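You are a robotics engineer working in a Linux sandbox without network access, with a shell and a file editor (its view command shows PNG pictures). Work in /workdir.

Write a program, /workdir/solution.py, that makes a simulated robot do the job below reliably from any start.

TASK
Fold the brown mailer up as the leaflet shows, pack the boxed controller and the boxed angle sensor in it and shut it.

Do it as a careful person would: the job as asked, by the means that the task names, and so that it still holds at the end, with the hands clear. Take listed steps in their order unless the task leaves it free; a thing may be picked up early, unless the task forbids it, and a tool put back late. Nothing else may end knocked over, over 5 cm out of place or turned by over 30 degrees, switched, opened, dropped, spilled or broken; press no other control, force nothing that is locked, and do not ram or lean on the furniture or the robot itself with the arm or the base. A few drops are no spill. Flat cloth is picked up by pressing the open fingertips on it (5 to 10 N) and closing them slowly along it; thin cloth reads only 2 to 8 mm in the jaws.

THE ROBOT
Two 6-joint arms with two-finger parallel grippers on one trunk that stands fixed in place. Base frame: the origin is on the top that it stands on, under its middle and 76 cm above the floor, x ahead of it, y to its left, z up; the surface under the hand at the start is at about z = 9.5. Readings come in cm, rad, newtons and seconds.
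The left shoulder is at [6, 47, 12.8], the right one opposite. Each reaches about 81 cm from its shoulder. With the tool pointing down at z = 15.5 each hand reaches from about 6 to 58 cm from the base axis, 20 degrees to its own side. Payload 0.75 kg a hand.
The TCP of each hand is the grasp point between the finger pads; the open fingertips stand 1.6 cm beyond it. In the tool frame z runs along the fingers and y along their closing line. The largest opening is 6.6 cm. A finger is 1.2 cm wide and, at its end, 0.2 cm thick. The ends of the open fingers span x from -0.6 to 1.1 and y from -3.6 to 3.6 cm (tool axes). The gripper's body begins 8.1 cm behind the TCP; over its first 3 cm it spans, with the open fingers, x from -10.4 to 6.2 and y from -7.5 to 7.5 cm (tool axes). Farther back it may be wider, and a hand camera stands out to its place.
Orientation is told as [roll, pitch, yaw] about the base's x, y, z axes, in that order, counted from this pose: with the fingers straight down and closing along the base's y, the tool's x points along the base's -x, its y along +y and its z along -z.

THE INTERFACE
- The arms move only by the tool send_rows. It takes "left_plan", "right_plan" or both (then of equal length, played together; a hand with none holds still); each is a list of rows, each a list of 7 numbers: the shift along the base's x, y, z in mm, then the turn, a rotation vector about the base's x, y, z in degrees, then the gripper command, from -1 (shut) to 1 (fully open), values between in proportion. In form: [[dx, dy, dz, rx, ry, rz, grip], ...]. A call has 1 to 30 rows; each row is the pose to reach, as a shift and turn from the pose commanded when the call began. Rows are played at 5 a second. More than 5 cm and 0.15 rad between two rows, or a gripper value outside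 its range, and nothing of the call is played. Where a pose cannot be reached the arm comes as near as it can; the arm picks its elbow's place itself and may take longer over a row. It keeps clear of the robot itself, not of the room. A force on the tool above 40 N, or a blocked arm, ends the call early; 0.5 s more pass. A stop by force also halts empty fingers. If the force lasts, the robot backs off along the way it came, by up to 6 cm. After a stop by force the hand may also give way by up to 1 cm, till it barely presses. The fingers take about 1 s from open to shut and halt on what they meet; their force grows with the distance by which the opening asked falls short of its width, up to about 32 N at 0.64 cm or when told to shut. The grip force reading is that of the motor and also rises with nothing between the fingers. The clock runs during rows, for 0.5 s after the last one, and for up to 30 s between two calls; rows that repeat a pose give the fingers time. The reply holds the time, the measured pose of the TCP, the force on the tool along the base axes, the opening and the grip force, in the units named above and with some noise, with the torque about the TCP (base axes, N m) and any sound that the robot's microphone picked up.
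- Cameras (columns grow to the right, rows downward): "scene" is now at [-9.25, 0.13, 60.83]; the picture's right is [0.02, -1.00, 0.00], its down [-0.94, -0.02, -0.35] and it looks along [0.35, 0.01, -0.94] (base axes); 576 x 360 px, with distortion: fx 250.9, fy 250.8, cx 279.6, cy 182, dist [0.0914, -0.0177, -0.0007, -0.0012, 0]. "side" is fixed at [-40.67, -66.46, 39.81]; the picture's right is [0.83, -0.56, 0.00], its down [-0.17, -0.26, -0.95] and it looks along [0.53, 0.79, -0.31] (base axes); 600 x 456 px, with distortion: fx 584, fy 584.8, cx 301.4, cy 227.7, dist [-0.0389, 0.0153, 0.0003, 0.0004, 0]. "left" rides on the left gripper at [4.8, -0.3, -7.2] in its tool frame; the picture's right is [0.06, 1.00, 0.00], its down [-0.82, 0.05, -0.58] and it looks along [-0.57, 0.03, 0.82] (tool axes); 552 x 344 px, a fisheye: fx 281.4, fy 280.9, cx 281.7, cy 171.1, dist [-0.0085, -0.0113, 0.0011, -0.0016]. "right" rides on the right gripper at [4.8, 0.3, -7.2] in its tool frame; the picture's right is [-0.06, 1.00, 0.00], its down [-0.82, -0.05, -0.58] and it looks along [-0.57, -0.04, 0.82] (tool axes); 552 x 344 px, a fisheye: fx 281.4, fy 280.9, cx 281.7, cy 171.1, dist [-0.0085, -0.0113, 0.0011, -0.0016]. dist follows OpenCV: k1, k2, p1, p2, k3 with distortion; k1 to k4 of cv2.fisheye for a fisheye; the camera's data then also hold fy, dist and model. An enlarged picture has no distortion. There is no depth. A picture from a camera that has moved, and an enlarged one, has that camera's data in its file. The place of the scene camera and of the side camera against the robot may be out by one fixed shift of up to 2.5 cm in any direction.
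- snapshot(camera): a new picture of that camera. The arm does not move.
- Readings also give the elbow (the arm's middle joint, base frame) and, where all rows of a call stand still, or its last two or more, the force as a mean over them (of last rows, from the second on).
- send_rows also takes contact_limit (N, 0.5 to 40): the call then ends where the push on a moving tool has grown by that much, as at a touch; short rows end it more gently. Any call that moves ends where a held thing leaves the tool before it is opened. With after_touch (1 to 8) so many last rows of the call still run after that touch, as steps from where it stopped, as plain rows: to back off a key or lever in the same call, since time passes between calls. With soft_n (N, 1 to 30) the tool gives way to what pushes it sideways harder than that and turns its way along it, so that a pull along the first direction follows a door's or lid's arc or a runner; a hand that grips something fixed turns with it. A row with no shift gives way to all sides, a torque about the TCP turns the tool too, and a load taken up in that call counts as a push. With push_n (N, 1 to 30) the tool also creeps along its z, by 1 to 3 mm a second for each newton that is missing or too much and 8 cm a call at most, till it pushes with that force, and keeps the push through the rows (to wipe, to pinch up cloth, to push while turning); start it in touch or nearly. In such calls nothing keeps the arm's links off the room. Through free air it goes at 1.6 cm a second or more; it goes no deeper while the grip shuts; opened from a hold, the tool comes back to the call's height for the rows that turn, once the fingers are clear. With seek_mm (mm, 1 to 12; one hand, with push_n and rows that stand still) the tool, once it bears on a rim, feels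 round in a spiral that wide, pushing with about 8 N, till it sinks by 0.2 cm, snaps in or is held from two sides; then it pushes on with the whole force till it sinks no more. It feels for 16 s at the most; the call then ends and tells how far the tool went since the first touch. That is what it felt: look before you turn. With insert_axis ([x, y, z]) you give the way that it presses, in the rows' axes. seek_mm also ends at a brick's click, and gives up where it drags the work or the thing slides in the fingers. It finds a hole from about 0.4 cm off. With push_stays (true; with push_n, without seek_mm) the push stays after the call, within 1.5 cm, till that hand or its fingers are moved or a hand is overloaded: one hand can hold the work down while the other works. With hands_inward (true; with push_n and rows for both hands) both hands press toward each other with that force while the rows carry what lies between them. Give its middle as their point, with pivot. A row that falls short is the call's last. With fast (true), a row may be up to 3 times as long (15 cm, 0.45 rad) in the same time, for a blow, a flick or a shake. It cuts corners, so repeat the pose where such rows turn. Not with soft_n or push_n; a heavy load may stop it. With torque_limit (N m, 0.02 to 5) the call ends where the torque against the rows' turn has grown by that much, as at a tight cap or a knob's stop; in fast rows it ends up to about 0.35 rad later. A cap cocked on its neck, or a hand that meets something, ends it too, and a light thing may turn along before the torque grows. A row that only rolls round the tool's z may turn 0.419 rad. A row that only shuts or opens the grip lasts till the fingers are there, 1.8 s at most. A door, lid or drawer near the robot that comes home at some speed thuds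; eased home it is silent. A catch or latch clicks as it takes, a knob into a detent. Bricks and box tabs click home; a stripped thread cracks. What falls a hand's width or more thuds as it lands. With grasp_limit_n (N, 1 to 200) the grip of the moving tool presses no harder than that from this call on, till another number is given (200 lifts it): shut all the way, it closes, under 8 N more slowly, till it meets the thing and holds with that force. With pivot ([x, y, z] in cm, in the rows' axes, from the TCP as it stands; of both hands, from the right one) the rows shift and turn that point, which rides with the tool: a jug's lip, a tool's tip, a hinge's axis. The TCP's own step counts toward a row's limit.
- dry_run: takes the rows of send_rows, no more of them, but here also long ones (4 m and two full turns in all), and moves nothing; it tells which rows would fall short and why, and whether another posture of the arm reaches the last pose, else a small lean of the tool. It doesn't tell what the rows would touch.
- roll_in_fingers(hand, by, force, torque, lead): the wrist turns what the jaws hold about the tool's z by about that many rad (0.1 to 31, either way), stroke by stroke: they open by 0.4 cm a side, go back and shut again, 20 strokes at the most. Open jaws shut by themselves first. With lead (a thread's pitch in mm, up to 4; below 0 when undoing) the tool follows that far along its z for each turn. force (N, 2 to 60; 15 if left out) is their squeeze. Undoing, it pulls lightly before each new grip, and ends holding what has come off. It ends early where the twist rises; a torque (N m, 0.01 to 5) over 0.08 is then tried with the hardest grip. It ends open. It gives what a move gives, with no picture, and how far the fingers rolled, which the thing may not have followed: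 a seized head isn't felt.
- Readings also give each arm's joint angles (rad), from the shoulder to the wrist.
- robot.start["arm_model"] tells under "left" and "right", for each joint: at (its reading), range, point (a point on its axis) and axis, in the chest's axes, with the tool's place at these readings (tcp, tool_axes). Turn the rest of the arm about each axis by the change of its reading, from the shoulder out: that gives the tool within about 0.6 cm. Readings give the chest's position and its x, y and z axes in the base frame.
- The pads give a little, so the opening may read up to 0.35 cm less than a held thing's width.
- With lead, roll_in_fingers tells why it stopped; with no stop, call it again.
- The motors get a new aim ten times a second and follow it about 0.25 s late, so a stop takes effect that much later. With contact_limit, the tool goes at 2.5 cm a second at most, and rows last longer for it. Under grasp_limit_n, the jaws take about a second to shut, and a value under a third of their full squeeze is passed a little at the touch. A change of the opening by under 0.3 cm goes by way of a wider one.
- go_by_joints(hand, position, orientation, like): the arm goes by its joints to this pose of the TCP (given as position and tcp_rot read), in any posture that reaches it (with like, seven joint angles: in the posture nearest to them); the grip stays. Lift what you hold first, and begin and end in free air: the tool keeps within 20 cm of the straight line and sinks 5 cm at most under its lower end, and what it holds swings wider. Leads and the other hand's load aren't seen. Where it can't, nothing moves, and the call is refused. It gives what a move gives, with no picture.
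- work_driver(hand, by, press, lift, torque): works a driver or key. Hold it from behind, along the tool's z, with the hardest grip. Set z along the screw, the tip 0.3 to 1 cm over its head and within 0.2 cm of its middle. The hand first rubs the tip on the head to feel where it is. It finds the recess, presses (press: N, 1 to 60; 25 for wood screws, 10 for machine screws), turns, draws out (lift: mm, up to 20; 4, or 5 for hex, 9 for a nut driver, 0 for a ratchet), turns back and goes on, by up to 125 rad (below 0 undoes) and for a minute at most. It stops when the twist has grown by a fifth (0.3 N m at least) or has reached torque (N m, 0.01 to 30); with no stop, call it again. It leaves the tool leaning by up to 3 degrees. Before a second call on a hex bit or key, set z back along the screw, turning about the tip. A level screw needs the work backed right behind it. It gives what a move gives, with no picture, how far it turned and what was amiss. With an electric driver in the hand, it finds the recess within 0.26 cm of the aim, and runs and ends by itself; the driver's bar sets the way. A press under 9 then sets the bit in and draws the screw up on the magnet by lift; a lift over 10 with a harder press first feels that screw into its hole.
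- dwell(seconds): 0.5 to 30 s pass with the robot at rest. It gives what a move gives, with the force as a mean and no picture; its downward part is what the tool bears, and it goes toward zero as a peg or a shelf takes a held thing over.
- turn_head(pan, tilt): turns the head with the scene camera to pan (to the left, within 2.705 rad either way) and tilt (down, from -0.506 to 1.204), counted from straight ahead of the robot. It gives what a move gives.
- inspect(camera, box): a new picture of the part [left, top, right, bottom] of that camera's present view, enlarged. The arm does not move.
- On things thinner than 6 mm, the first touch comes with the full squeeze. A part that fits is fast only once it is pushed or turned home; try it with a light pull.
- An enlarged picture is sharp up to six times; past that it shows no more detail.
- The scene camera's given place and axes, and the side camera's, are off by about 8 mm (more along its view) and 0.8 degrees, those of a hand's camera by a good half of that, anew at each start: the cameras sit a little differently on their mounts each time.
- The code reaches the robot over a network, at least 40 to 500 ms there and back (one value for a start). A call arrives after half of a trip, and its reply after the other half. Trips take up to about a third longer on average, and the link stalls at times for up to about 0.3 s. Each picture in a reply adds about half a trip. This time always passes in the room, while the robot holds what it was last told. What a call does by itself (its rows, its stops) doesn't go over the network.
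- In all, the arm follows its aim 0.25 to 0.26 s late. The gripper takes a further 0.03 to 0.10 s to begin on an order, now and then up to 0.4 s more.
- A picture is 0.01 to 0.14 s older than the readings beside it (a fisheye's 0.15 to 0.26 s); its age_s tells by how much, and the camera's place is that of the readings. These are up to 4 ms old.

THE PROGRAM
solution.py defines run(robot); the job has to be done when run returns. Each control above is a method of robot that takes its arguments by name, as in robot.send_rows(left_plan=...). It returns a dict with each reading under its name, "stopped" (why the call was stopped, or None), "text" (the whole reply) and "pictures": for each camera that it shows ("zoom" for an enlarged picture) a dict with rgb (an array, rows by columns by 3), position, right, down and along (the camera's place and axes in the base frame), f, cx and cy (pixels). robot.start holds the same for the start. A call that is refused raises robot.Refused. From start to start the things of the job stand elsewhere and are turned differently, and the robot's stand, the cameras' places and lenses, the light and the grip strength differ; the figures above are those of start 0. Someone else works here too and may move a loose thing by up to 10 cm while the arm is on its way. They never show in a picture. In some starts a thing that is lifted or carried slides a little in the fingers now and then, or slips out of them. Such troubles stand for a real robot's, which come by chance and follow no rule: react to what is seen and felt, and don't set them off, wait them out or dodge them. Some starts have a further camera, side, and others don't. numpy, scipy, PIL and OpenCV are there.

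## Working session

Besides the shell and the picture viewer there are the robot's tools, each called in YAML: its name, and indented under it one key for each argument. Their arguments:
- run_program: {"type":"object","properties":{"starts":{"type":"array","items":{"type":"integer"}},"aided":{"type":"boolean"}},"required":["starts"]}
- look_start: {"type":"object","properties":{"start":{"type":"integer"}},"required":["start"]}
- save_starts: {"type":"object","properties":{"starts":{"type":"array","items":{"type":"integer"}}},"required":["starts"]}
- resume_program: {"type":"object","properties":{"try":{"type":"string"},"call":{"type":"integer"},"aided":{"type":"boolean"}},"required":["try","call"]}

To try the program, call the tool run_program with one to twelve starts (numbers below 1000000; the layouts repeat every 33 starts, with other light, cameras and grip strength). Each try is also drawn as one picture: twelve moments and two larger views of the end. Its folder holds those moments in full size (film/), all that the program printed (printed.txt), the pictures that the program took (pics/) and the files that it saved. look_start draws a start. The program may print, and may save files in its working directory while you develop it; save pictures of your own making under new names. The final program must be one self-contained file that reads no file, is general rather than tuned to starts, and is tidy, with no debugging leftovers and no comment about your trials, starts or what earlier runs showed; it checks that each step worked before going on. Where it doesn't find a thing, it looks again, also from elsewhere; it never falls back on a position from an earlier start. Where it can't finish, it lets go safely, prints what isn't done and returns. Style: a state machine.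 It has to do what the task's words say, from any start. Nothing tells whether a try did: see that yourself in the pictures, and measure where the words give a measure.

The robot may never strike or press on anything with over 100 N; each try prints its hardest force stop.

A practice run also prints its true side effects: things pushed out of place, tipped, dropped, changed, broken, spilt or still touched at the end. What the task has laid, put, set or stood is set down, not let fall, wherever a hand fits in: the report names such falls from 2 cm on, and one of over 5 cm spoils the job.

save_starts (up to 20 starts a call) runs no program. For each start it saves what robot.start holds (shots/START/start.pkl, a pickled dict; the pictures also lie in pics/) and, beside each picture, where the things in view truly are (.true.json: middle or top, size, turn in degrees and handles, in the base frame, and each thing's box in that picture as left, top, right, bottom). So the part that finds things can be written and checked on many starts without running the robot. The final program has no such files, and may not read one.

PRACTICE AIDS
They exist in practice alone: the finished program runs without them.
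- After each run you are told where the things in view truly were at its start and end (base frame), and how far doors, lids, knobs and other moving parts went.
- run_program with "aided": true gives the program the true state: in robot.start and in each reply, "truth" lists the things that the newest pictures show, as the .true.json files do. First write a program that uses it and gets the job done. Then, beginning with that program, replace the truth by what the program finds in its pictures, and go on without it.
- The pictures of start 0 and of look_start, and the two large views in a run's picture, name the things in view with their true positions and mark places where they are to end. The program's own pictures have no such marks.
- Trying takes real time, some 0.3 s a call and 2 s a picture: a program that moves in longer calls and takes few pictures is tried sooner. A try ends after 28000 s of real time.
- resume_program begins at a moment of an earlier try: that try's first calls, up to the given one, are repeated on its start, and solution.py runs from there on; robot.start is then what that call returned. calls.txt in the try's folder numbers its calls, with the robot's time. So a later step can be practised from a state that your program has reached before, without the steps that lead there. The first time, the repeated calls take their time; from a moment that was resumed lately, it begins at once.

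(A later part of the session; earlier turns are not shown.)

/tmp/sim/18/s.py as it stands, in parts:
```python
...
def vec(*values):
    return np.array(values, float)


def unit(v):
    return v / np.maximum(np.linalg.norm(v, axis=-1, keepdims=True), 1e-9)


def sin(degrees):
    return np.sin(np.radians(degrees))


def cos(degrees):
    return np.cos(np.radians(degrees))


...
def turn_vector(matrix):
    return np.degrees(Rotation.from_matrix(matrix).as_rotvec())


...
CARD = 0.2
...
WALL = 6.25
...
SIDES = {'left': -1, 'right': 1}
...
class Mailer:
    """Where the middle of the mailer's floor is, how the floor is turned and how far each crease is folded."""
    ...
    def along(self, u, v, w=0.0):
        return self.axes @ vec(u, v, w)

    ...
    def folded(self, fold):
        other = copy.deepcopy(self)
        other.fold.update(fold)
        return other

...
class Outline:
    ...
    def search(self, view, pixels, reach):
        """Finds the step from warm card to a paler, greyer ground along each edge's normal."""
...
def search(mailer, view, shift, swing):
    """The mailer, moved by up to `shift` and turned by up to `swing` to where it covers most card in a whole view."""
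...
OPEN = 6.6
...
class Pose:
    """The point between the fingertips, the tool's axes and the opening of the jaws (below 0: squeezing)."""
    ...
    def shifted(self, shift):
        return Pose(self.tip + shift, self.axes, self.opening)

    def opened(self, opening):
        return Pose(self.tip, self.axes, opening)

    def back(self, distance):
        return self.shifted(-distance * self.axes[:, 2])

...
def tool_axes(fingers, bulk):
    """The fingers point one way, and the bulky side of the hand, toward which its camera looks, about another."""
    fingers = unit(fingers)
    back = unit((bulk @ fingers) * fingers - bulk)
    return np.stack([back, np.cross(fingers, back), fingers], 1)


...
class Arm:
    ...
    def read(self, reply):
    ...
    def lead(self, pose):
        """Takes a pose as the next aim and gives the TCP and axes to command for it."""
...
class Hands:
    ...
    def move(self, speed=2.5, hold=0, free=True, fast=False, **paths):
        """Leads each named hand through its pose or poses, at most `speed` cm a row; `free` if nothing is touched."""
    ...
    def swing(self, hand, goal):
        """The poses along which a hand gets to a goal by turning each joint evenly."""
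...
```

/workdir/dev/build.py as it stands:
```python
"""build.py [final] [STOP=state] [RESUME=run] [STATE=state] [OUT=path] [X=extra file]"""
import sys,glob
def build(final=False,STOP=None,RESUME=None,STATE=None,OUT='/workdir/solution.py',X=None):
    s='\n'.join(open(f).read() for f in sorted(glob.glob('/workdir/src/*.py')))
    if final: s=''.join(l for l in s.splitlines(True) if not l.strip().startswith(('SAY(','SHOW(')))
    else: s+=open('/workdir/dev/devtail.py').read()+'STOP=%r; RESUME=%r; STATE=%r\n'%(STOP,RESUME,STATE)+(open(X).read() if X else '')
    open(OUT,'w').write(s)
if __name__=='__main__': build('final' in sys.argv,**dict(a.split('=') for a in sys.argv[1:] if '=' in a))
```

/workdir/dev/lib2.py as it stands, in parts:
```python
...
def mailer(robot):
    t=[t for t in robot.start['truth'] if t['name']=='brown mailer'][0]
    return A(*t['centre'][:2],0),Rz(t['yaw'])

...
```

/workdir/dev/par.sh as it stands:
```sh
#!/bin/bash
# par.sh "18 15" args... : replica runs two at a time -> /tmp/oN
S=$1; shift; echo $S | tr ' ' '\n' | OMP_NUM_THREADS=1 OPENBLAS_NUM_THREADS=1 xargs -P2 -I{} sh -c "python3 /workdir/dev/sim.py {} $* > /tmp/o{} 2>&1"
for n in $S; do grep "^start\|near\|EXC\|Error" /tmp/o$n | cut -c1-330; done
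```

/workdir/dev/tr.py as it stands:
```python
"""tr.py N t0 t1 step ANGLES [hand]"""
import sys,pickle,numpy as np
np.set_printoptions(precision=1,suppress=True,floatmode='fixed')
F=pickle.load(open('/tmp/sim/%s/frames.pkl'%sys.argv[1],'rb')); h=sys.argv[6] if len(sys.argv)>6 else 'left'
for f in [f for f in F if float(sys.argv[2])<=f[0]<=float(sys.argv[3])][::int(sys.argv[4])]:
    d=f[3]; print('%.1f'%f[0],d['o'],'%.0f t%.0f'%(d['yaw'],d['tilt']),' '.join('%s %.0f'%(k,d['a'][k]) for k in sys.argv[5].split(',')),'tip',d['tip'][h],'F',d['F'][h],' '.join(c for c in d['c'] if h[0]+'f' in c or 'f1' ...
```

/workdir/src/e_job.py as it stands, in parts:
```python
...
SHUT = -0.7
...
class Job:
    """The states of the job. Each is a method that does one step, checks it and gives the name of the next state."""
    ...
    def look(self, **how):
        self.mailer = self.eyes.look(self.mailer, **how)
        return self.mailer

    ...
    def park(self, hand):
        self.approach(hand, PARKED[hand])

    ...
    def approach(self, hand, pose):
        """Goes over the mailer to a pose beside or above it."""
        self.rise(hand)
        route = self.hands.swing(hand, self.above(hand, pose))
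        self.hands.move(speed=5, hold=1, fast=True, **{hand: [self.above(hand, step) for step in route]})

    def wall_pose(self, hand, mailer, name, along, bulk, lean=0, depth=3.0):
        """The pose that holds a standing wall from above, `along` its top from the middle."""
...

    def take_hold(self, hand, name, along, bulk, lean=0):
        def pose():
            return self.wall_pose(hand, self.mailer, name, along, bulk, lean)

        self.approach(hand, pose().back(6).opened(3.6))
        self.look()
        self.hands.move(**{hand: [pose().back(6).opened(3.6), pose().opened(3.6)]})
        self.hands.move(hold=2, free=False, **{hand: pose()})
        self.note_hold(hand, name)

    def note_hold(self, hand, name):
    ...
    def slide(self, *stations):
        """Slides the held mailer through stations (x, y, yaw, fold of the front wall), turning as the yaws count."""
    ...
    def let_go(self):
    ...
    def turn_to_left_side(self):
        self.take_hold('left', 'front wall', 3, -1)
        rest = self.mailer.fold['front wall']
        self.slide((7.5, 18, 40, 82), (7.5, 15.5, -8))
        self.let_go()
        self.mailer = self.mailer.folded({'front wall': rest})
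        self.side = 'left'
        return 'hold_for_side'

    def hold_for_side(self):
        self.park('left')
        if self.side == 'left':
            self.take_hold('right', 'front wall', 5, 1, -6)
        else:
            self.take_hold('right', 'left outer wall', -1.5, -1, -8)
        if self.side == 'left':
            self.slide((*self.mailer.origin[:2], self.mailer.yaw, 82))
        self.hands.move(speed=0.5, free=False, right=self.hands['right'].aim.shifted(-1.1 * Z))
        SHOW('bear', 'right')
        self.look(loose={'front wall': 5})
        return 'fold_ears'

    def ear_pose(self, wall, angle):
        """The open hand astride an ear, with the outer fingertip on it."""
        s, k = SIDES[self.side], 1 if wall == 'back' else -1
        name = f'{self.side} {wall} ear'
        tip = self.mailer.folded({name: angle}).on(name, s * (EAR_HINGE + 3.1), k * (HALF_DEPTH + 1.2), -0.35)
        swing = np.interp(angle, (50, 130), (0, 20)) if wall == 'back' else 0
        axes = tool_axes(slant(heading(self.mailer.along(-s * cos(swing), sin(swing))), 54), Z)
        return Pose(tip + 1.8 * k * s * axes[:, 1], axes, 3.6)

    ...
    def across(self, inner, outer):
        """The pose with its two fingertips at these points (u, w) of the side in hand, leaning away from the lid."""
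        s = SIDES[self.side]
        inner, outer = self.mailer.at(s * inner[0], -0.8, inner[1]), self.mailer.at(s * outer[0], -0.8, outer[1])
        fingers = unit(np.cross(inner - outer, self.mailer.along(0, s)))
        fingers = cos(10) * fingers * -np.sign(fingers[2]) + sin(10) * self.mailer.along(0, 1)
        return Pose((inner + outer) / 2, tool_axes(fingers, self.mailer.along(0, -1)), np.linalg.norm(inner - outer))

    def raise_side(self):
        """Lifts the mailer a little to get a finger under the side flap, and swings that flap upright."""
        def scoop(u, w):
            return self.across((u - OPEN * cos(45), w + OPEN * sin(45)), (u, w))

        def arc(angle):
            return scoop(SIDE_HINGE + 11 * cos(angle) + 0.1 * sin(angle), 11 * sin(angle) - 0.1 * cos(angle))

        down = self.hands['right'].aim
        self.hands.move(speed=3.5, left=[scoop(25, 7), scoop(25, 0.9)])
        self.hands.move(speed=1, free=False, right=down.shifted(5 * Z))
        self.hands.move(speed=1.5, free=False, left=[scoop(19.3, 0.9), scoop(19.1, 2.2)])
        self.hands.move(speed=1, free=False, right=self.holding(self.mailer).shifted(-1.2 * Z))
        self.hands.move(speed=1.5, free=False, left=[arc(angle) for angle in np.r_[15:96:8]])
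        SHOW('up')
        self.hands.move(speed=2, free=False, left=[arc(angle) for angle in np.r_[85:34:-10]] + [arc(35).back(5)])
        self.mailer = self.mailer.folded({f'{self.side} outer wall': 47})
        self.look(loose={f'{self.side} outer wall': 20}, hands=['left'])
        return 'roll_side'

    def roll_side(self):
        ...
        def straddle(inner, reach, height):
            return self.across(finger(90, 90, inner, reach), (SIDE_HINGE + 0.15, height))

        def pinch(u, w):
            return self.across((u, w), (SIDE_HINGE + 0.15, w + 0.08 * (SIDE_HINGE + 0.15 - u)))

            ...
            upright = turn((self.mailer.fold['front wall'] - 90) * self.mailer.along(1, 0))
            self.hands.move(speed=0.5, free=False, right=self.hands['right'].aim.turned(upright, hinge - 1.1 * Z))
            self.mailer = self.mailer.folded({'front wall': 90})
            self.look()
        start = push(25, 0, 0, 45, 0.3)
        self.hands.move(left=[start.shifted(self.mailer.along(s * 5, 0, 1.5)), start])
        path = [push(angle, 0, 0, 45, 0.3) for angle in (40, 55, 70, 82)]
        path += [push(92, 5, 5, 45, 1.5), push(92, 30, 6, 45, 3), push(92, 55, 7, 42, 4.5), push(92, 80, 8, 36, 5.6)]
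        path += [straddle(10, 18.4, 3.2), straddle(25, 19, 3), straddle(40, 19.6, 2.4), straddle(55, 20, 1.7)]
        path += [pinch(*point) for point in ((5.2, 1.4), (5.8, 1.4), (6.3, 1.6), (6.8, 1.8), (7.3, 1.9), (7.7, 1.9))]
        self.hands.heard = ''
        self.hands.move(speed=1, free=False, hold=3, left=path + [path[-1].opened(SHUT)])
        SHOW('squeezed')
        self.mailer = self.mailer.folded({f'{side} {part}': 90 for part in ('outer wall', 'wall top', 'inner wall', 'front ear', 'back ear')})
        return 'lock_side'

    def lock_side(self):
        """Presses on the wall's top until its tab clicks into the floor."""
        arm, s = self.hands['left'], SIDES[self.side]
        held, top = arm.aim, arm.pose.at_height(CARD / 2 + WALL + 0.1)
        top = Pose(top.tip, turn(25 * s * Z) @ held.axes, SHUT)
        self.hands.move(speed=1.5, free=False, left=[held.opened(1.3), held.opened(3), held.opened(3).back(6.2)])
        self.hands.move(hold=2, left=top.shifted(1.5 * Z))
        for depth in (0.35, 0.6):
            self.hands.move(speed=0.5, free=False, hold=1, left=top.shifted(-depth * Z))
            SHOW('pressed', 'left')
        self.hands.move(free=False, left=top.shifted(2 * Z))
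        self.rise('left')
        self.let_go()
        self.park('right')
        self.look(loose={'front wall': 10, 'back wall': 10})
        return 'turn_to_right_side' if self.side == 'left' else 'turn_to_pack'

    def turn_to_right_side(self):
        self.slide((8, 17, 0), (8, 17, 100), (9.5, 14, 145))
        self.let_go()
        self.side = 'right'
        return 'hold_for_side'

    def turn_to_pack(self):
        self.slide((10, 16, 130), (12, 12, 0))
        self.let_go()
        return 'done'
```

resume_program:
  try: "033_start6"
  call: 83

```text
start 6: the program ran to its end; ended at 188 s after 6 calls; force stops 0; side effects: none; picture: runs/044_start6/film.png
truly, at the start (base frame, cm): brown mailer middle [10.2, 20.3, 0.1], turned -81.0 degrees; boxed controller middle [19.2, -19.4, 1.4], turned -35.0 degrees; brown mailer inside top [10.6, 20.3, 0.3], turned -81.0 degrees; boxed angle sensor middle [14.2, -26.6, 1.4], turned -35.0 degrees; red crocodile clip middle [40.9, -7.8, 20.3], turned -85.0 degrees; red battery lead middle [34.3, -5.0, 12.0]; lead battery middle [44.3, -8.1, 14.9], turned -85.0 degrees; mailer leaflet middle [48.7, 32.6, 13.3], turned -86.0 degrees; red motor switch middle [28.8, -21.0, 11.8], turned to 12.0 degrees (shut -12.0, open 12.0); black battery lead middle [40.1, -22.7, 13.5]; black switch box middle [28.8, -21.0, 10.5], turned -90.0 degrees; grey usb plug middle [47.6, -19.5, 11.7], turned 75.0 degrees; grey usb cable middle [49.0, -1.1, 4.1]; loose-ended white wire middle [40.4, -27.4, 12.0]; blue controller board middle [46.9, -24.5, 14.4], turned 57.0 degrees; thin red wire middle [42.2, -27.9, 11.8]
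truly, at the end (base frame, cm): brown mailer middle [7.5, 15.9, 0.1], turned -7.0 degrees; boxed controller middle [19.2, -19.4, 1.4], turned -35.0 degrees; brown mailer inside top [7.6, 16.3, 0.3], turned -7.0 degrees; boxed angle sensor middle [14.2, -26.6, 1.4], turned -35.0 degrees; brown mailer tuck flap middle [8.9, 27.2, 17.4], turned to 1.4 degrees (shut 90.0, open 0.0); brown mailer lid middle [8.6, 25.0, 10.2], turned to 8.5 degrees (shut 90.0, open 0.0); brown mailer left lid wing middle [-0.9, 26.1, 10.2], turned to 0.4 degrees (shut 90.0, open 0.0); brown mailer right lid wing middle [18.1, 23.8, 10.2], turned to 0.2 degrees (shut 90.0, open 0.0); red motor switch middle [28.8, -21.0, 11.8], turned to 12.0 degrees (shut -12.0, open 12.0); black switch box middle [28.8, -21.0, 10.5], turned -90.0 degrees; brown mailer back wall middle [8.3, 22.1, 2.9], turned to 63.5 degrees (shut 90.0, open 0.0); brown mailer left back ear middle [-1.7, 23.3, 2.8], turned to -1.2 degrees (shut 90.0, open 0.0); brown mailer front wall middle [6.8, 9.9, 3.0], turned to 66.9 degrees (shut 90.0, open 0.0); red battery lead middle [34.3, -5.0, 12.0]; brown mailer left front ear middle [-3.2, 11.1, 2.8], turned to -0.3 degrees (shut 90.0, open 0.0); brown mailer left outer wall middle [-3.8, 17.3, 0.1], turned to 0.1 degrees (shut 90.0, open 0.0)
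truly, parts that move: red motor switch turns from -12 (shut) to 12 (open) degrees: 12 at the start, 12 to 12 on the way, 12 at the end; brown mailer tuck flap turns from 90 (shut) to 0 (open) degrees: 1.4 at the start, 1.4 to 1.4 on the way, 1.4 at the end; brown mailer lid turns from 90 (shut) to 0 (open) degrees: 8.5 at the start, 8.5 to 8.5 on the way, 8.5 at the end; brown mailer right lid wing turns from 90 (shut) to 0 (open) degrees: 0.2 at the start, 0.2 to 0.2 on the way, 0.2 at the end; brown mailer left lid wing turns from 90 (shut) to 0 (open) degrees: 0.4 at the start, 0.4 to 0.4 on the way, 0.4 at the end; brown mailer back wall turns from 90 (shut) to 0 (open) degrees: 63.5 at the start, 63.5 to 63.5 on the way, 63.5 at the end; brown mailer front wall turns from 90 (shut) to 0 (open) degrees: 66.9 at the start, 66.9 to 66.9 on the way, 66.9 at the end; brown mailer right back ear turns from 90 (shut) to 0 (open) degrees: -1.2 at the start, -1.2 to -1.2 on the way, -1.2 at the end
EXC Refused: the rows must be a list of 1 to 30 entries | 1239:run > 1272:exp > 1256:dry > 1203:f > 67:call > 53:_answer
```

```bash
cd /workdir; cat runs/$(ls runs | tail -1)/log.txt | cut -c1-420
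```

```text
179 #83 resumed 180.5 exp
179 #83 STATE exp
183 #86 left hand would fall short: row 17, 18, 19, 20 (row 17: joint 6 at its end (1 is at the shoulder); short by 0.2 cm and 0.663 rad; another posture of the arm reaches the last pose)
183 #86 [ 1.84 -0.37  2.3  -0.65  1.25 -2.27]
183 #86 [ 1.9  -0.37  2.33 -0.69  1.22 -2.36]
183 #86 [ 1.96 -0.36  2.35 -0.74  1.19 -2.46]
183 #86 [ 2.02 -0.35  2.37 -0.78  1.16 -2.55]
183 #86 [ 2.08 -0.35  2.39 -0.82  1.14 -2.65]
183 #86 [ 2.14 -0.34  2.42 -0.87  1.11 -2.74]
188 #88   up l tip [ 4.53 17.56 23.93] err [-0.2  -0.12 -0.07] rot [0.24 0.4  0.02] F [ 0.  -0.4  1.9] w 6.59
188 #88 [ 1.99 -0.43  2.02 -0.51  1.38  3.  ]
188 #89 EXC Refused: the rows must be a list of 1 to 30 entries | 1239:run > 1272:exp > 1256:dry > 1203:f > 67:call > 53:_answer
```

```bash
cd /workdir; cat > /tmp/x2.py <<'EOF'
def dry(self, hand, poses):
    arm = copy.deepcopy(self.hands[hand]); origin, ax = arm.command; rows = []; last = np.zeros(3)
    for p in poses:
        tcp, axes = arm.lead(p); r = turn_vector(axes @ ax.T); last = min((r, r - 360 * unit(r)), key=lambda x: np.linalg.norm(x - last))
        rows.append([*(10 * (tcp - origin)).tolist(), *last.tolist(), float(np.clip(2 * p.opening / OPEN - 1, -1, 1))])
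    rows = rows[::-1][::len(rows) // 30 + 1][::-1]
    return self.robot.dry_run(**{hand + '_plan': rows})['text'], len(rows)
def exp(self):
    self.approach('left', Pose(vec(-3, 24, 24), tool_axes(-Z, -X), OPEN))
    def scoop(u, w, t=45): return self.across((u - OPEN * cos(t), w + OPEN * sin(t)), (u, w))
    for self.side, c, yaws in (('right', (9.5, 14), (135, 142, 150, 158, 166)), ('right', (12, 13), (135, 142, 150, 158)), ('right', (7, 14), (135, 142, 150, 158)), ('left', (9, 16.5), (-8, -16, -24, -30))):
        for yaw in yaws:
            self.mailer = Mailer(c, yaw).folded({'front wall': 88, 'back wall': 88}); away = self.mailer.along(SIDES[self.side] * 6, 0, 2)
            P = dict(s25=scoop(25, .9), s22=scoop(22.5, .9), s19=scoop(19.2, .9), a45=scoop(16, 7.8), up=scoop(8.3, 11), st=self.across((4.5, 5.5), (8.35, 3)), sq=self.across((7.7, 1.9), (8.35, 1.95)),
                     ef=self.ear_pose('front', -35).shifted(away), ef0=self.ear_pose('front', -35), ef1=self.ear_pose('front', 158), eb=self.ear_pose('back', -60).shifted(away), eb0=self.ear_pose('back', -60), eb1=self.ear_pose('back', 158))
            o = ''
            for k, p in P.items():
                try:
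                    r = self.hands.swing('left', p); t, n = dry(self, 'left', r); m = re.search(r'row ([\d, ]+) \(row (\d+): (.*?);', t)
                    if m: o += ' %s:%s-%s/%d%s%s' % (k, m[2], m[1].split(',')[-1].strip(), n, m[3][-5:], np.round(r[min(len(r), int(m[2])) - 1].back(21.6).tip).astype(int))
                except Failed: o += ' %s:ik' % k
            SAY(c, yaw, o)
    return 'done'
Job.exp = exp
EOF
python3 dev/build.py RESUME=033_start6 STATE=exp X=/tmp/x2.py
```

```text
(no output)
```

resume_program:
  try: "033_start6"
  call: 83

```text
start 6: the program ran to its end; ended at 222 s after 220 calls; force stops 0; side effects: none; picture: runs/045_start6/film.png
truly, at the start (base frame, cm): brown mailer middle [10.2, 20.3, 0.1], turned -81.0 degrees; boxed controller middle [19.2, -19.4, 1.4], turned -35.0 degrees; brown mailer inside top [10.6, 20.3, 0.3], turned -81.0 degrees; boxed angle sensor middle [14.2, -26.6, 1.4], turned -35.0 degrees; red crocodile clip middle [40.9, -7.8, 20.3], turned -85.0 degrees; red battery lead middle [34.3, -5.0, 12.0]; lead battery middle [44.3, -8.1, 14.9], turned -85.0 degrees; mailer leaflet middle [48.7, 32.6, 13.3], turned -86.0 degrees; red motor switch middle [28.8, -21.0, 11.8], turned to 12.0 degrees (shut -12.0, open 12.0); black battery lead middle [40.1, -22.7, 13.5]; black switch box middle [28.8, -21.0, 10.5], turned -90.0 degrees; grey usb plug middle [47.6, -19.5, 11.7], turned 75.0 degrees; grey usb cable middle [49.0, -1.1, 4.1]; loose-ended white wire middle [40.4, -27.4, 12.0]; blue controller board middle [46.9, -24.5, 14.4], turned 57.0 degrees; thin red wire middle [42.2, -27.9, 11.8]
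truly, at the end (base frame, cm): brown mailer middle [7.5, 15.9, 0.1], turned -7.0 degrees; boxed controller middle [19.2, -19.4, 1.4], turned -35.0 degrees; brown mailer inside top [7.6, 16.3, 0.3], turned -7.0 degrees; boxed angle sensor middle [14.2, -26.6, 1.4], turned -35.0 degrees; brown mailer tuck flap middle [8.9, 27.2, 17.4], turned to 1.4 degrees (shut 90.0, open 0.0); brown mailer left lid wing middle [-0.9, 26.1, 10.2], turned to 0.4 degrees (shut 90.0, open 0.0); brown mailer lid middle [8.6, 25.0, 10.2], turned to 8.5 degrees (shut 90.0, open 0.0); red motor switch middle [28.8, -21.0, 11.8], turned to 12.0 degrees (shut -12.0, open 12.0); black switch box middle [28.8, -21.0, 10.5], turned -90.0 degrees; brown mailer left back ear middle [-1.7, 23.3, 2.8], turned to -1.2 degrees (shut 90.0, open 0.0); red battery lead middle [34.3, -5.0, 12.0]; brown mailer back wall middle [8.3, 22.1, 2.9], turned to 63.5 degrees (shut 90.0, open 0.0); brown mailer left front ear middle [-3.2, 11.1, 2.8], turned to -0.3 degrees (shut 90.0, open 0.0); brown mailer left outer wall middle [-3.8, 17.3, 0.1], turned to 0.1 degrees (shut 90.0, open 0.0); brown mailer right lid wing middle [18.1, 23.8, 10.2], turned to 0.2 degrees (shut 90.0, open 0.0); brown mailer left wall top middle [-7.1, 17.7, 0.1], turned to -0.1 degrees (shut 90.0, open 0.0)
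truly, parts that move: red motor switch turns from -12 (shut) to 12 (open) degrees: 12 at the start, 12 to 12 on the way, 12 at the end; brown mailer tuck flap turns from 90 (shut) to 0 (open) degrees: 1.4 at the start, 1.4 to 1.4 on the way, 1.4 at the end; brown mailer lid turns from 90 (shut) to 0 (open) degrees: 8.5 at the start, 8.5 to 8.5 on the way, 8.5 at the end; brown mailer right lid wing turns from 90 (shut) to 0 (open) degrees: 0.2 at the start, 0.2 to 0.2 on the way, 0.2 at the end; brown mailer left lid wing turns from 90 (shut) to 0 (open) degrees: 0.4 at the start, 0.4 to 0.4 on the way, 0.4 at the end; brown mailer back wall turns from 90 (shut) to 0 (open) degrees: 63.5 at the start, 63.5 to 63.5 on the way, 63.5 at the end; brown mailer front wall turns from 90 (shut) to 0 (open) degrees: 66.9 at the start, 66.9 to 66.9 on the way, 66.9 at the end; brown mailer right back ear turns from 90 (shut) to 0 (open) degrees: -1.2 at the start, -1.2 to -1.2 on the way, -1.2 at the end
```

```bash
cd /workdir; cat runs/$(ls runs | tail -1)/log.txt | cut -c1-420
```

```text
179 #83 resumed 180.5 exp
179 #83 STATE exp
182 #97 (9.5, 14) 135  s25:12-13/13 body[-15  42  20] s22:12-13/13 body[-13  41  20] s19:13-14/14 body[-11  38  20] up:ik ef:14-15/15 body[-12  40  17] ef0:15-15/15 body[-6 37 14]
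182 #110 (9.5, 14) 142  s25:13-13/13 body[-17  41  18] s22:12-13/13 body[-16  38  20] s19:13-13/13 body[-13  37  18] ef:16-16/16 body[-14  39  16]
182 #123 (9.5, 14) 150  s25:12-12/12 body[-21  37  18]
182 #136 (9.5, 14) 158 
182 #149 (9.5, 14) 166 
182 #160 (12, 13) 135  s25:12-13/13 body[-12  41  20] s22:12-13/13 body[-11  40  20] s19:14-14/14 body[-7 39 18] up:ik st:ik ef:14-15/15 body[-9 39 17]
182 #173 (12, 13) 142  s25:12-13/13 body[-15  38  20] s22:12-13/13 body[-13  37  20] s19:13-13/13 body[-10  36  18] ef:16-16/16 body[-11  38  16]
182 #186 (12, 13) 150 
182 #199 (12, 13) 158 
182 #212 (7, 14) 135  s25:12-13/13 body[-17  42  20] s22:12-13/13 body[-15  40  20] s19:12-13/13 body[-13  38  20] ef:15-15/15 body[-13  41  16] ef0:15-15/15 body[-9 37 14]
182 #225 (7, 14) 142  s25:13-13/13 body[-20  41  18] s22:13-13/13 body[-18  39  18]
182 #238 (7, 14) 150 
182 #251 (7, 14) 158 
182 #264 (9, 16.5) -8 
182 #277 (9, 16.5) -16 
182 #290 (9, 16.5) -24 
182 #303 (9, 16.5) -30  eb0:16-16/16 body[-11  35  14]
182 #303 END done cpu 68
```

```bash
cd /workdir
python3 - <<'EOF'
s=open('/workdir/src/e_job.py').read()
s=s.replace("self.slide((7.5, 18, 40, 82), (7.5, 15.5, -8))","self.slide((8.5, 18, 40, 82), (8.8, 15.6, -15))")
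s=s.replace("self.take_hold('right', 'front wall', 5, 1, -6)","self.take_hold('right', 'front wall', 6, 1, -8, 2.5)")
s=s.replace("self.take_hold('right', 'left outer wall', -1.5, -1, -8)","self.take_hold('right', 'left outer wall', -2, -1)")
s=s.replace("def take_hold(self, hand, name, along, bulk, lean=0):","def take_hold(self, hand, name, along, bulk, lean=0, depth=3.0):").replace("self.mailer, name, along, bulk, lean)","self.mailer, name, along, bulk, lean, depth)")
s=s.replace("swing = np.interp(angle, (50, 130), (0, 20)) if wall == 'back' else 0","swing = np.interp(angle, (50, 130), (0, 20 if wall == 'back' else 9))")
s=s.replace("s * inner[0], -0.8,","s * inner[0], -0.2,").replace("s * outer[0], -0.8,","s * outer[0], -0.2,")
s=s.replace("scoop(25, 7), scoop(25, 0.9)","scoop(23, 7), scoop(23, 0.9)")
old=s[s.index("        path += [straddle(10, 18.4, 3.2)"):s.index("        path += [pinch(*point)")]
new='''        self.hands.move(speed=1, free=False, left=path + [straddle(10, 18.4, 3.2)])
        if side == 'right':
            self.let_go()
            self.park('right')
        path = [straddle(25, 19, 3), straddle(40, 19.6, 2.4), straddle(55, 20, 1.7)]
'''
s=s.replace(old,new)
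old=s[s.index("    def lock_side(self):"):]
new='''    def lock_side(self):
        """Presses on the wall's top until its tab clicks into the floor, and takes hold of that wall."""
        arm = self.hands['left']
        held = arm.pose.opened(SHUT)
        top = held.back((held.tip[2] - CARD / 2 - WALL - 0.1) / held.axes[2, 2])
        self.hands.move(speed=1.5, free=False, left=[arm.aim.opened(1.3), held.opened(3), top.back(1.5).opened(3)])
        self.hands.move(hold=2, left=top.back(1.5))
        for depth in (0.35, 0.6):
            self.hands.move(speed=0.5, free=False, hold=1, left=top.shifted(-depth * Z))
            SHOW('pressed', 'left')
        self.hands.move(free=False, hold=1, left=[top.back(1.5), top.back(1.5).opened(3)])
        if self.hold:
            self.let_go()
            self.park('right')
        self.look(loose={'front wall': 10, 'back wall': 10})
        grip = self.wall_pose('left', self.mailer, f'{self.side} outer wall', -0.5, -1, 10)
        self.hands.move(free=False, hold=2, left=[grip.back(4.5).opened(3), grip.opened(3), grip])
        self.note_hold('left', f'{self.side} outer wall')
        return 'turn_to_right_side' if self.side == 'left' else 'turn_to_pack'

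    def turn_to_right_side(self):
        self.slide((9, 19, 30), (11, 19, 70), (10.5, 15, 120), (10.5, 11, 154))
        self.let_go()
        self.side = 'right'
        return 'hold_for_side'

    def turn_to_pack(self):
        self.slide((11, 15, 130), (13, 15, 60), (13, 11, 0))
        self.let_go()
        return 'done'
'''
s=s.replace(old,new)
open('/workdir/src/e_job.py','w').write(s)
EOF
dev/par.sh "18 6" resume=turn_to_left_side; grep -v "^  near\|^start" /tmp/o6 | cut -c1-170 | grep -v " r tip"
```

```text
start 18 t 261 peak 20 {'name': 'brown mailer', 'centre': [10.4, 10.7, 0.1], 'yaw': 154.1, 'tilt': 0} FW 75 BW 79 RFE 61 RBE 58 LFE 88 LBE 88 LOW 88 LWT 88 LIW 93 {'left'}
  near post/left d405 1.2 @214-214
  near postclamp/left d405 1.2 @214-215
261 #147 EXC Failed: the left hand cannot reach [-5.7 18.2  6.1] | 1245:run > 1106:raise_side > 596:move > 548:lead
start 6 t 260 peak 18 {'name': 'brown mailer', 'centre': [10.5, 10.5, 0.2], 'yaw': 152.8, 'tilt': 0} FW 74 BW 79 RFE 59 RBE 57 LFE 88 LBE 88 LOW 88 LWT 88 LIW 93 {'left'}
  near post/left d405 1.2 @213-214
  near postclamp/left d405 1.1 @213-214
  near postclamp/left rail 1.4 @215-215
260 #147 EXC Failed: the left hand cannot reach [-5.  18.3  5.7] | 1245:run > 1106:raise_side > 596:move > 548:lead
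115 #68 STATE turn_to_left_side
120 #71   look 298 0.95 at [10.52 22.14  0.1 ] yaw 87.2 err [0.02 0.24 0.  ] 0.3 tilt 0 FW 58/59 BW 81/81 LBE -21/-22 RBE -22/-22
124 #73   hold l tip [17.21 24.81  2.86] err [-0.01 -0.    0.  ] rot [-0.01  0.02 -0.01] F [ 0.6 -0.1 -0.4] w 0.26
133 #76 STATE hold_for_side
139 #81   look 396 0.99 at [ 8.95 16.47  0.1 ] yaw -14.0 err [0.15 0.27 0.  ] 0.3 tilt 0 FW 59/59 BW 81/81 LBE -22/-22 RBE -22/-22
145 #86   look 327 0.99 at [ 8.96 16.79  0.1 ] yaw -14.5 err [0.16 0.19 0.  ] 0.2 tilt 0 FW 82/80 BW 81/82 LBE -22/-22 RBE -22/-22
145 #86 STATE fold_ears
155 #90   ear l tip [ 2.74 16.81  1.38] err [-0.49  0.37 -0.11] rot [0.34 0.47 0.07] F [-4.6  4.4  0.8] w 3.55
158 #93   look 451 0.97 at [ 9.17 17.12  0.12] yaw -14.4 err [0.17 0.22 0.02] 0.2 tilt 0 FW 78/80 BW 81/82 LFE 80/70 LBE -22/-22 RBE -23/-22
166 #95   ear l tip [ 4.95 20.17  1.47] err [-0.26  0.1  -0.07] rot [0.02 0.32 0.01] F [-3.4  0.7  0.8] w 3.58
169 #98   look 480 0.96 at [ 9.24 17.17  0.12] yaw -14.4 err [0.14 0.17 0.02] 0.2 tilt 0 FW 77/79 BW 81/82 LFE 80/70 LBE 72/72 RBE -23/-22
169 #98 STATE raise_side
182 #103   up l tip [ 4.15 18.32 13.31] err [-0.18  0.11 -0.12] rot [0.21 0.4  0.05] F [-1.1  0.6 -0.6] w 6.6
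185 #106   look 482 0.93 at [ 9.51 17.72  0.12] yaw -14.8 err [0.11 0.12 0.02] 0.3 tilt 0 FW 75/75 BW 81/81 LFE 80/70 LBE 72/73 LOW 39/37 RBE -23/-22
185 #106 STATE roll_side
186 #108   look 308 0.98 at [ 9.5  17.77  0.1 ] yaw -14.8 err [0.1  0.17 0.  ] 0.3 tilt 0 FW 90/90 BW 81/82 LFE 80/83 LBE 72/72 LOW 35/34 RBE -23/-22
197 #111 TEXT ['a click']
197 #111   squeezed l tip [ 1.75 19.59  2.09] err [ 0.06 -0.04  0.06] rot [-0.04 -0.47 -0.08] F [-0.9  0.9  0.3] w 0.59
197 #111 STATE lock_side
202 #114   pressed l tip [ 2.07 18.72  6.11] err [ 0.21 -0.04  0.01] rot [-0.06 -0.28  0.11] F [ 0.6 -0.3  0.1] w 0.0
203 #115   pressed l tip [ 2.15 18.71  5.87] err [ 0.3  -0.05  0.02] rot [-0.08 -0.42  0.1 ] F [1.2 0.1 0.7] w 0.0
210 #121   look 265 1.00 at [ 9.35 17.78  0.1 ] yaw -14.9 err [0.15 0.18 0.  ] 0.2 tilt 0 FW 90/78 BW 82/82 LFE 90/88 LBE 90/88 LOW 90/88 LWT 90/83 LIW 90/83 RBE -23/-22
212 #122   hold l tip [ 1.57 19.32  3.37] err [ 0.   -0.01  0.02] rot [-0.05 -0.13 -0.17] F [-0.1 -0.1  0.7] w 0.66
212 #122 STATE turn_to_right_side
225 #126 STATE hold_for_side
233 #131   look 260 0.96 at [10.6  10.65  0.11] yaw 153.5 err [0.2  0.25 0.01] 0.2 tilt 0 FW 76/75 BW 81/81 LFE 90/88 LBE 90/88 LOW 88/88 LWT 90/83 LIW 90/83 RBE -23/-22
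237 #135   look 236 0.96 at [10.12 10.94  0.1 ] yaw 152.9 err [ 0.12  0.24 -0.2 ] -0.2 tilt 2 FW 73/75 BW 82/81 LFE 90/88 LBE 90/88 LOW 87/89 LWT 90/90 LIW 90/90 RBE -23/
237 #135 STATE fold_ears
247 #139   ear l tip [ 5.89 15.03  1.7 ] err [-0.29 -0.19  0.01] rot [-0.13  0.12 -0.8 ] F [-2.3 -1.7 -0.5] w 3.53
249 #142   look 334 0.86 at [10.7  10.73  0.11] yaw 152.8 err [ 0.2   0.23 -0.09] 0.0 tilt 0 FW 73/75 BW 81/80 LFE 90/88 LBE 90/88 LOW 88/88 LWT 90/89 LIW 90/92 RFE 87/59
257 #144   ear l tip [ 5.6  11.29  1.44] err [-0.18  0.14 -0.09] rot [ 0.19  0.2  -0.02] F [-2.1  4.4  1.7] w 3.56
260 #147   look 328 0.86 at [10.68 10.7   0.1 ] yaw 152.7 err [ 0.18  0.2  -0.1 ] -0.1 tilt 0 FW 73/74 BW 80/79 LFE 90/88 LBE 90/88 LOW 88/88 LWT 90/88 LIW 90/93 RFE 87/5
260 #147 STATE raise_side
260 #147 EXC Failed: the left hand cannot reach [-5.  18.3  5.7] | 1245:run > 1106:raise_side > 596:move > 548:lead
54 s
```

```bash
cd /workdir; python3 dev/tr.py 6 151.5 156 2 FW,LFE | cut -c1-170; python3 dev/tr.py 6 243.5 248 2 FW,RFE| cut -c1-170;  python3 dev/tr.py 6 254 258 2 BW,RBE| cut -c1-170
```

```text
151.7 [ 8.8 16.8  0.1] -15 t0 FW 80 LFE -0 tip [-10.4  -5.5   0.8] F [ 0.0 -0.0 -0.0] 
152.1 [ 8.8 16.9  0.1] -15 t0 FW 80 LFE -0 tip [-10.8  -4.8   0.9] F [ 0.0 -0.0 -0.0] 
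152.5 [ 8.9 16.9  0.1] -15 t0 FW 80 LFE 3 tip [-11.1  -3.5   1.1] F [-0.0 -0.5 -0.2] LFE/lf-1
152.9 [ 9.0 17.0  0.1] -16 t0 FW 80 LFE 16 tip [-11.0  -2.6   1.2] F [-2.8 -2.2 -0.0] LFE/lf-1
153.3 [ 9.0 17.0  0.1] -15 t0 FW 80 LFE 50 tip [-10.1  -1.3   1.4] F [-3.6 -0.7  0.8] LFE/lf-1
153.7 [ 8.9 17.0  0.1] -15 t0 FW 80 LFE 87 tip [-8.6 -0.7  1.5] F [-3.0 -0.7  0.4] LFE/lf-1
154.1 [ 9.0 17.0  0.1] -15 t0 FW 80 LFE 120 tip [-7.3 -1.0  1.4] F [-3.6 -0.4  0.2] LFE/lf-1
154.5 [ 8.9 16.9  0.1] -14 t0 FW 80 LFE 145 tip [-6.3 -1.6  1.2] F [-7.8  3.2  4.5] LFE/lf-1
155.2 [ 8.9 16.8  0.1] -13 t0 FW 80 LFE 146 tip [-6.2 -1.6  1.2] F [-5.5  3.2  0.8] LFE/lf-1
155.6 [ 9.0 16.8  0.1] -14 t0 FW 80 LFE 124 tip [-6.9 -0.8  1.3] F [-1.3  1.0 -0.5] LFE/lf-1
243.6 [10.3 10.6  0.2] 153 t0 FW 75 RFE -0 tip [11.1 -4.7  0.5] F [-0.6 -0.2  0.7] LBE/LIW LBE/LOW LFE/LIW LFE/LOW LFE/LWT ROW/lf-1
244.0 [10.3 10.6  0.2] 153 t1 FW 75 RFE 4 tip [11.6 -3.4  0.7] F [ 0.7 -0.8  0.2] LBE/LIW LBE/LOW LFE/LIW LFE/LWT RFE/lf1
244.4 [10.3 10.5  0.3] 154 t1 FW 75 RFE 19 tip [11.4 -2.4  1.0] F [ 2.0 -2.0  0.0] LBE/LIW LBE/LOW LFE/LIW LFE/LOW LFE/LWT RFE/lf1
244.8 [10.4 10.4  0.3] 153 t1 FW 75 RFE 47 tip [10.5 -1.2  1.2] F [ 2.6 -1.1 -0.1] LBE/LIW LBE/LOW LFE/LIW LFE/LOW LFE/LWT RFE/lf1
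245.2 [10.5 10.5  0.3] 153 t1 FW 75 RFE 76 tip [ 9.2 -0.5  1.4] F [2.6 0.1 0.1] LBE/LIW LBE/LOW LFE/LIW LFE/LOW LFE/LWT RFE/lf1
245.6 [10.6 10.5  0.3] 152 t1 FW 75 RFE 104 tip [ 7.9 -0.4  1.5] F [ 2.6  0.8 -0.2] LBE/LIW LBE/LOW LFE/LIW LFE/LOW LFE/LWT RFE/lf1
246.0 [10.8 10.6  0.3] 152 t1 FW 75 RFE 127 tip [ 6.8 -1.0  1.4] F [ 1.6  2.6 -0.4] LBE/LIW LBE/LOW LFE/LIW LFE/LOW LFE/LWT RFE/lf1
246.7 [10.8 10.7  0.2] 152 t1 FW 75 RFE 133 tip [ 6.6 -1.2  1.3] F [ 1.2  2.6 -0.5] LBE/LIW LBE/LOW LFE/LIW LFE/LOW LFE/LWT RFE/lf1
247.1 [10.8 10.6  0.2] 152 t1 FW 75 RFE 108 tip [ 7.6 -0.5  1.5] F [ 1.5 -0.1 -0.5] LBE/LIW LBE/LOW LFE/LIW LFE/LOW LFE/LWT RFE/lf1
247.5 [10.8 10.5  0.1] 153 t0 FW 75 RFE 72 tip [ 9.5 -0.3  1.8] F [ 0.3 -0.2 -0.2] LBE/LIW LBE/LOW LFE/LIW LFE/LOW LFE/LWT
247.9 [10.7 10.5  0.1] 153 t0 FW 75 RFE 63 tip [11.3 -0.8  1.9] F [ 0.0 -0.0 -0.0] LBE/LIW LBE/LOW LFE/LIW LFE/LOW LFE/LWT
254.1 [11.2 10.6  0.2] 152 t1 BW 82 RBE 41 tip [10.3  1.4  1.2] F [ 1.8  2.0 -0.3] LBE/LIW LBE/LOW LFE/LIW LFE/LOW LFE/LWT RBE/lf-1
254.5 [11.5 10.4  0.2] 152 t1 BW 82 RBE 51 tip [9.8 1.1 1.2] F [ 3.8  1.4 -0.7] LBE/LIW LBE/LOW LFE/LIW LFE/LWT RBE/lf-1 RFE/lf1
254.9 [12.1 10.3  0.2] 152 t1 BW 82 RBE 52 tip [9.5 1.3 1.3] F [ 4.9  1.5 -1.0] LBE/LIW LBE/LOW LFE/LIW LFE/LWT RBE/lf-1 RFE/lf1
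255.3 [12.4 10.2  0.1] 152 t0 BW 81 RBE 57 tip [9.0 1.5 1.4] F [ 5.8  1.5 -0.9] LBE/LIW LBE/LOW LFE/LIW LFE/LWT RBE/lf-1 RFE/lf1
255.7 [12.5 10.0  0.1] 152 t0 BW 80 RBE 76 tip [8.2 1.6 1.5] F [ 6.1 -0.4  0.5] LBE/LIW LBE/LOW LBE/LWT LFE/LIW LFE/LWT RBE/lf-1 RFE/lf1
256.1 [12.4  9.9  0.1] 153 t0 BW 79 RBE 106 tip [7.2 1.7 1.4] F [ 5.0 -3.9  3.7] LBE/LIW LBE/LOW LBE/LWT LFE/LIW LFE/LWT RBE/lf-1 RFE/lf1
256.5 [12.3  9.9  0.1] 153 t0 BW 79 RBE 128 tip [6.7 2.0 1.3] F [ 4.3 -3.3  3.2] LBE/LIW LBE/LOW LBE/LWT LFE/LIW LFE/LWT RBE/lf-1 RFE/lf1
257.2 [12.1 10.0  0.1] 153 t0 BW 79 RBE 123 tip [6.8 1.9 1.3] F [3.3 0.2 0.3] LBE/LIW LBE/LOW LBE/LWT LFE/LIW LFE/LOW LFE/LWT RBE/lf-1 RFE/lf1
257.6 [11.8 10.5  0.2] 151 t1 BW 79 RBE 85 tip [7.9 1.8 1.5] F [ 2.0  3.5 -0.6] LBE/LIW LBE/LOW LBE/LWT LFE/LIW LFE/LOW LFE/LWT RBE/lf-1 RFE/lf1
```

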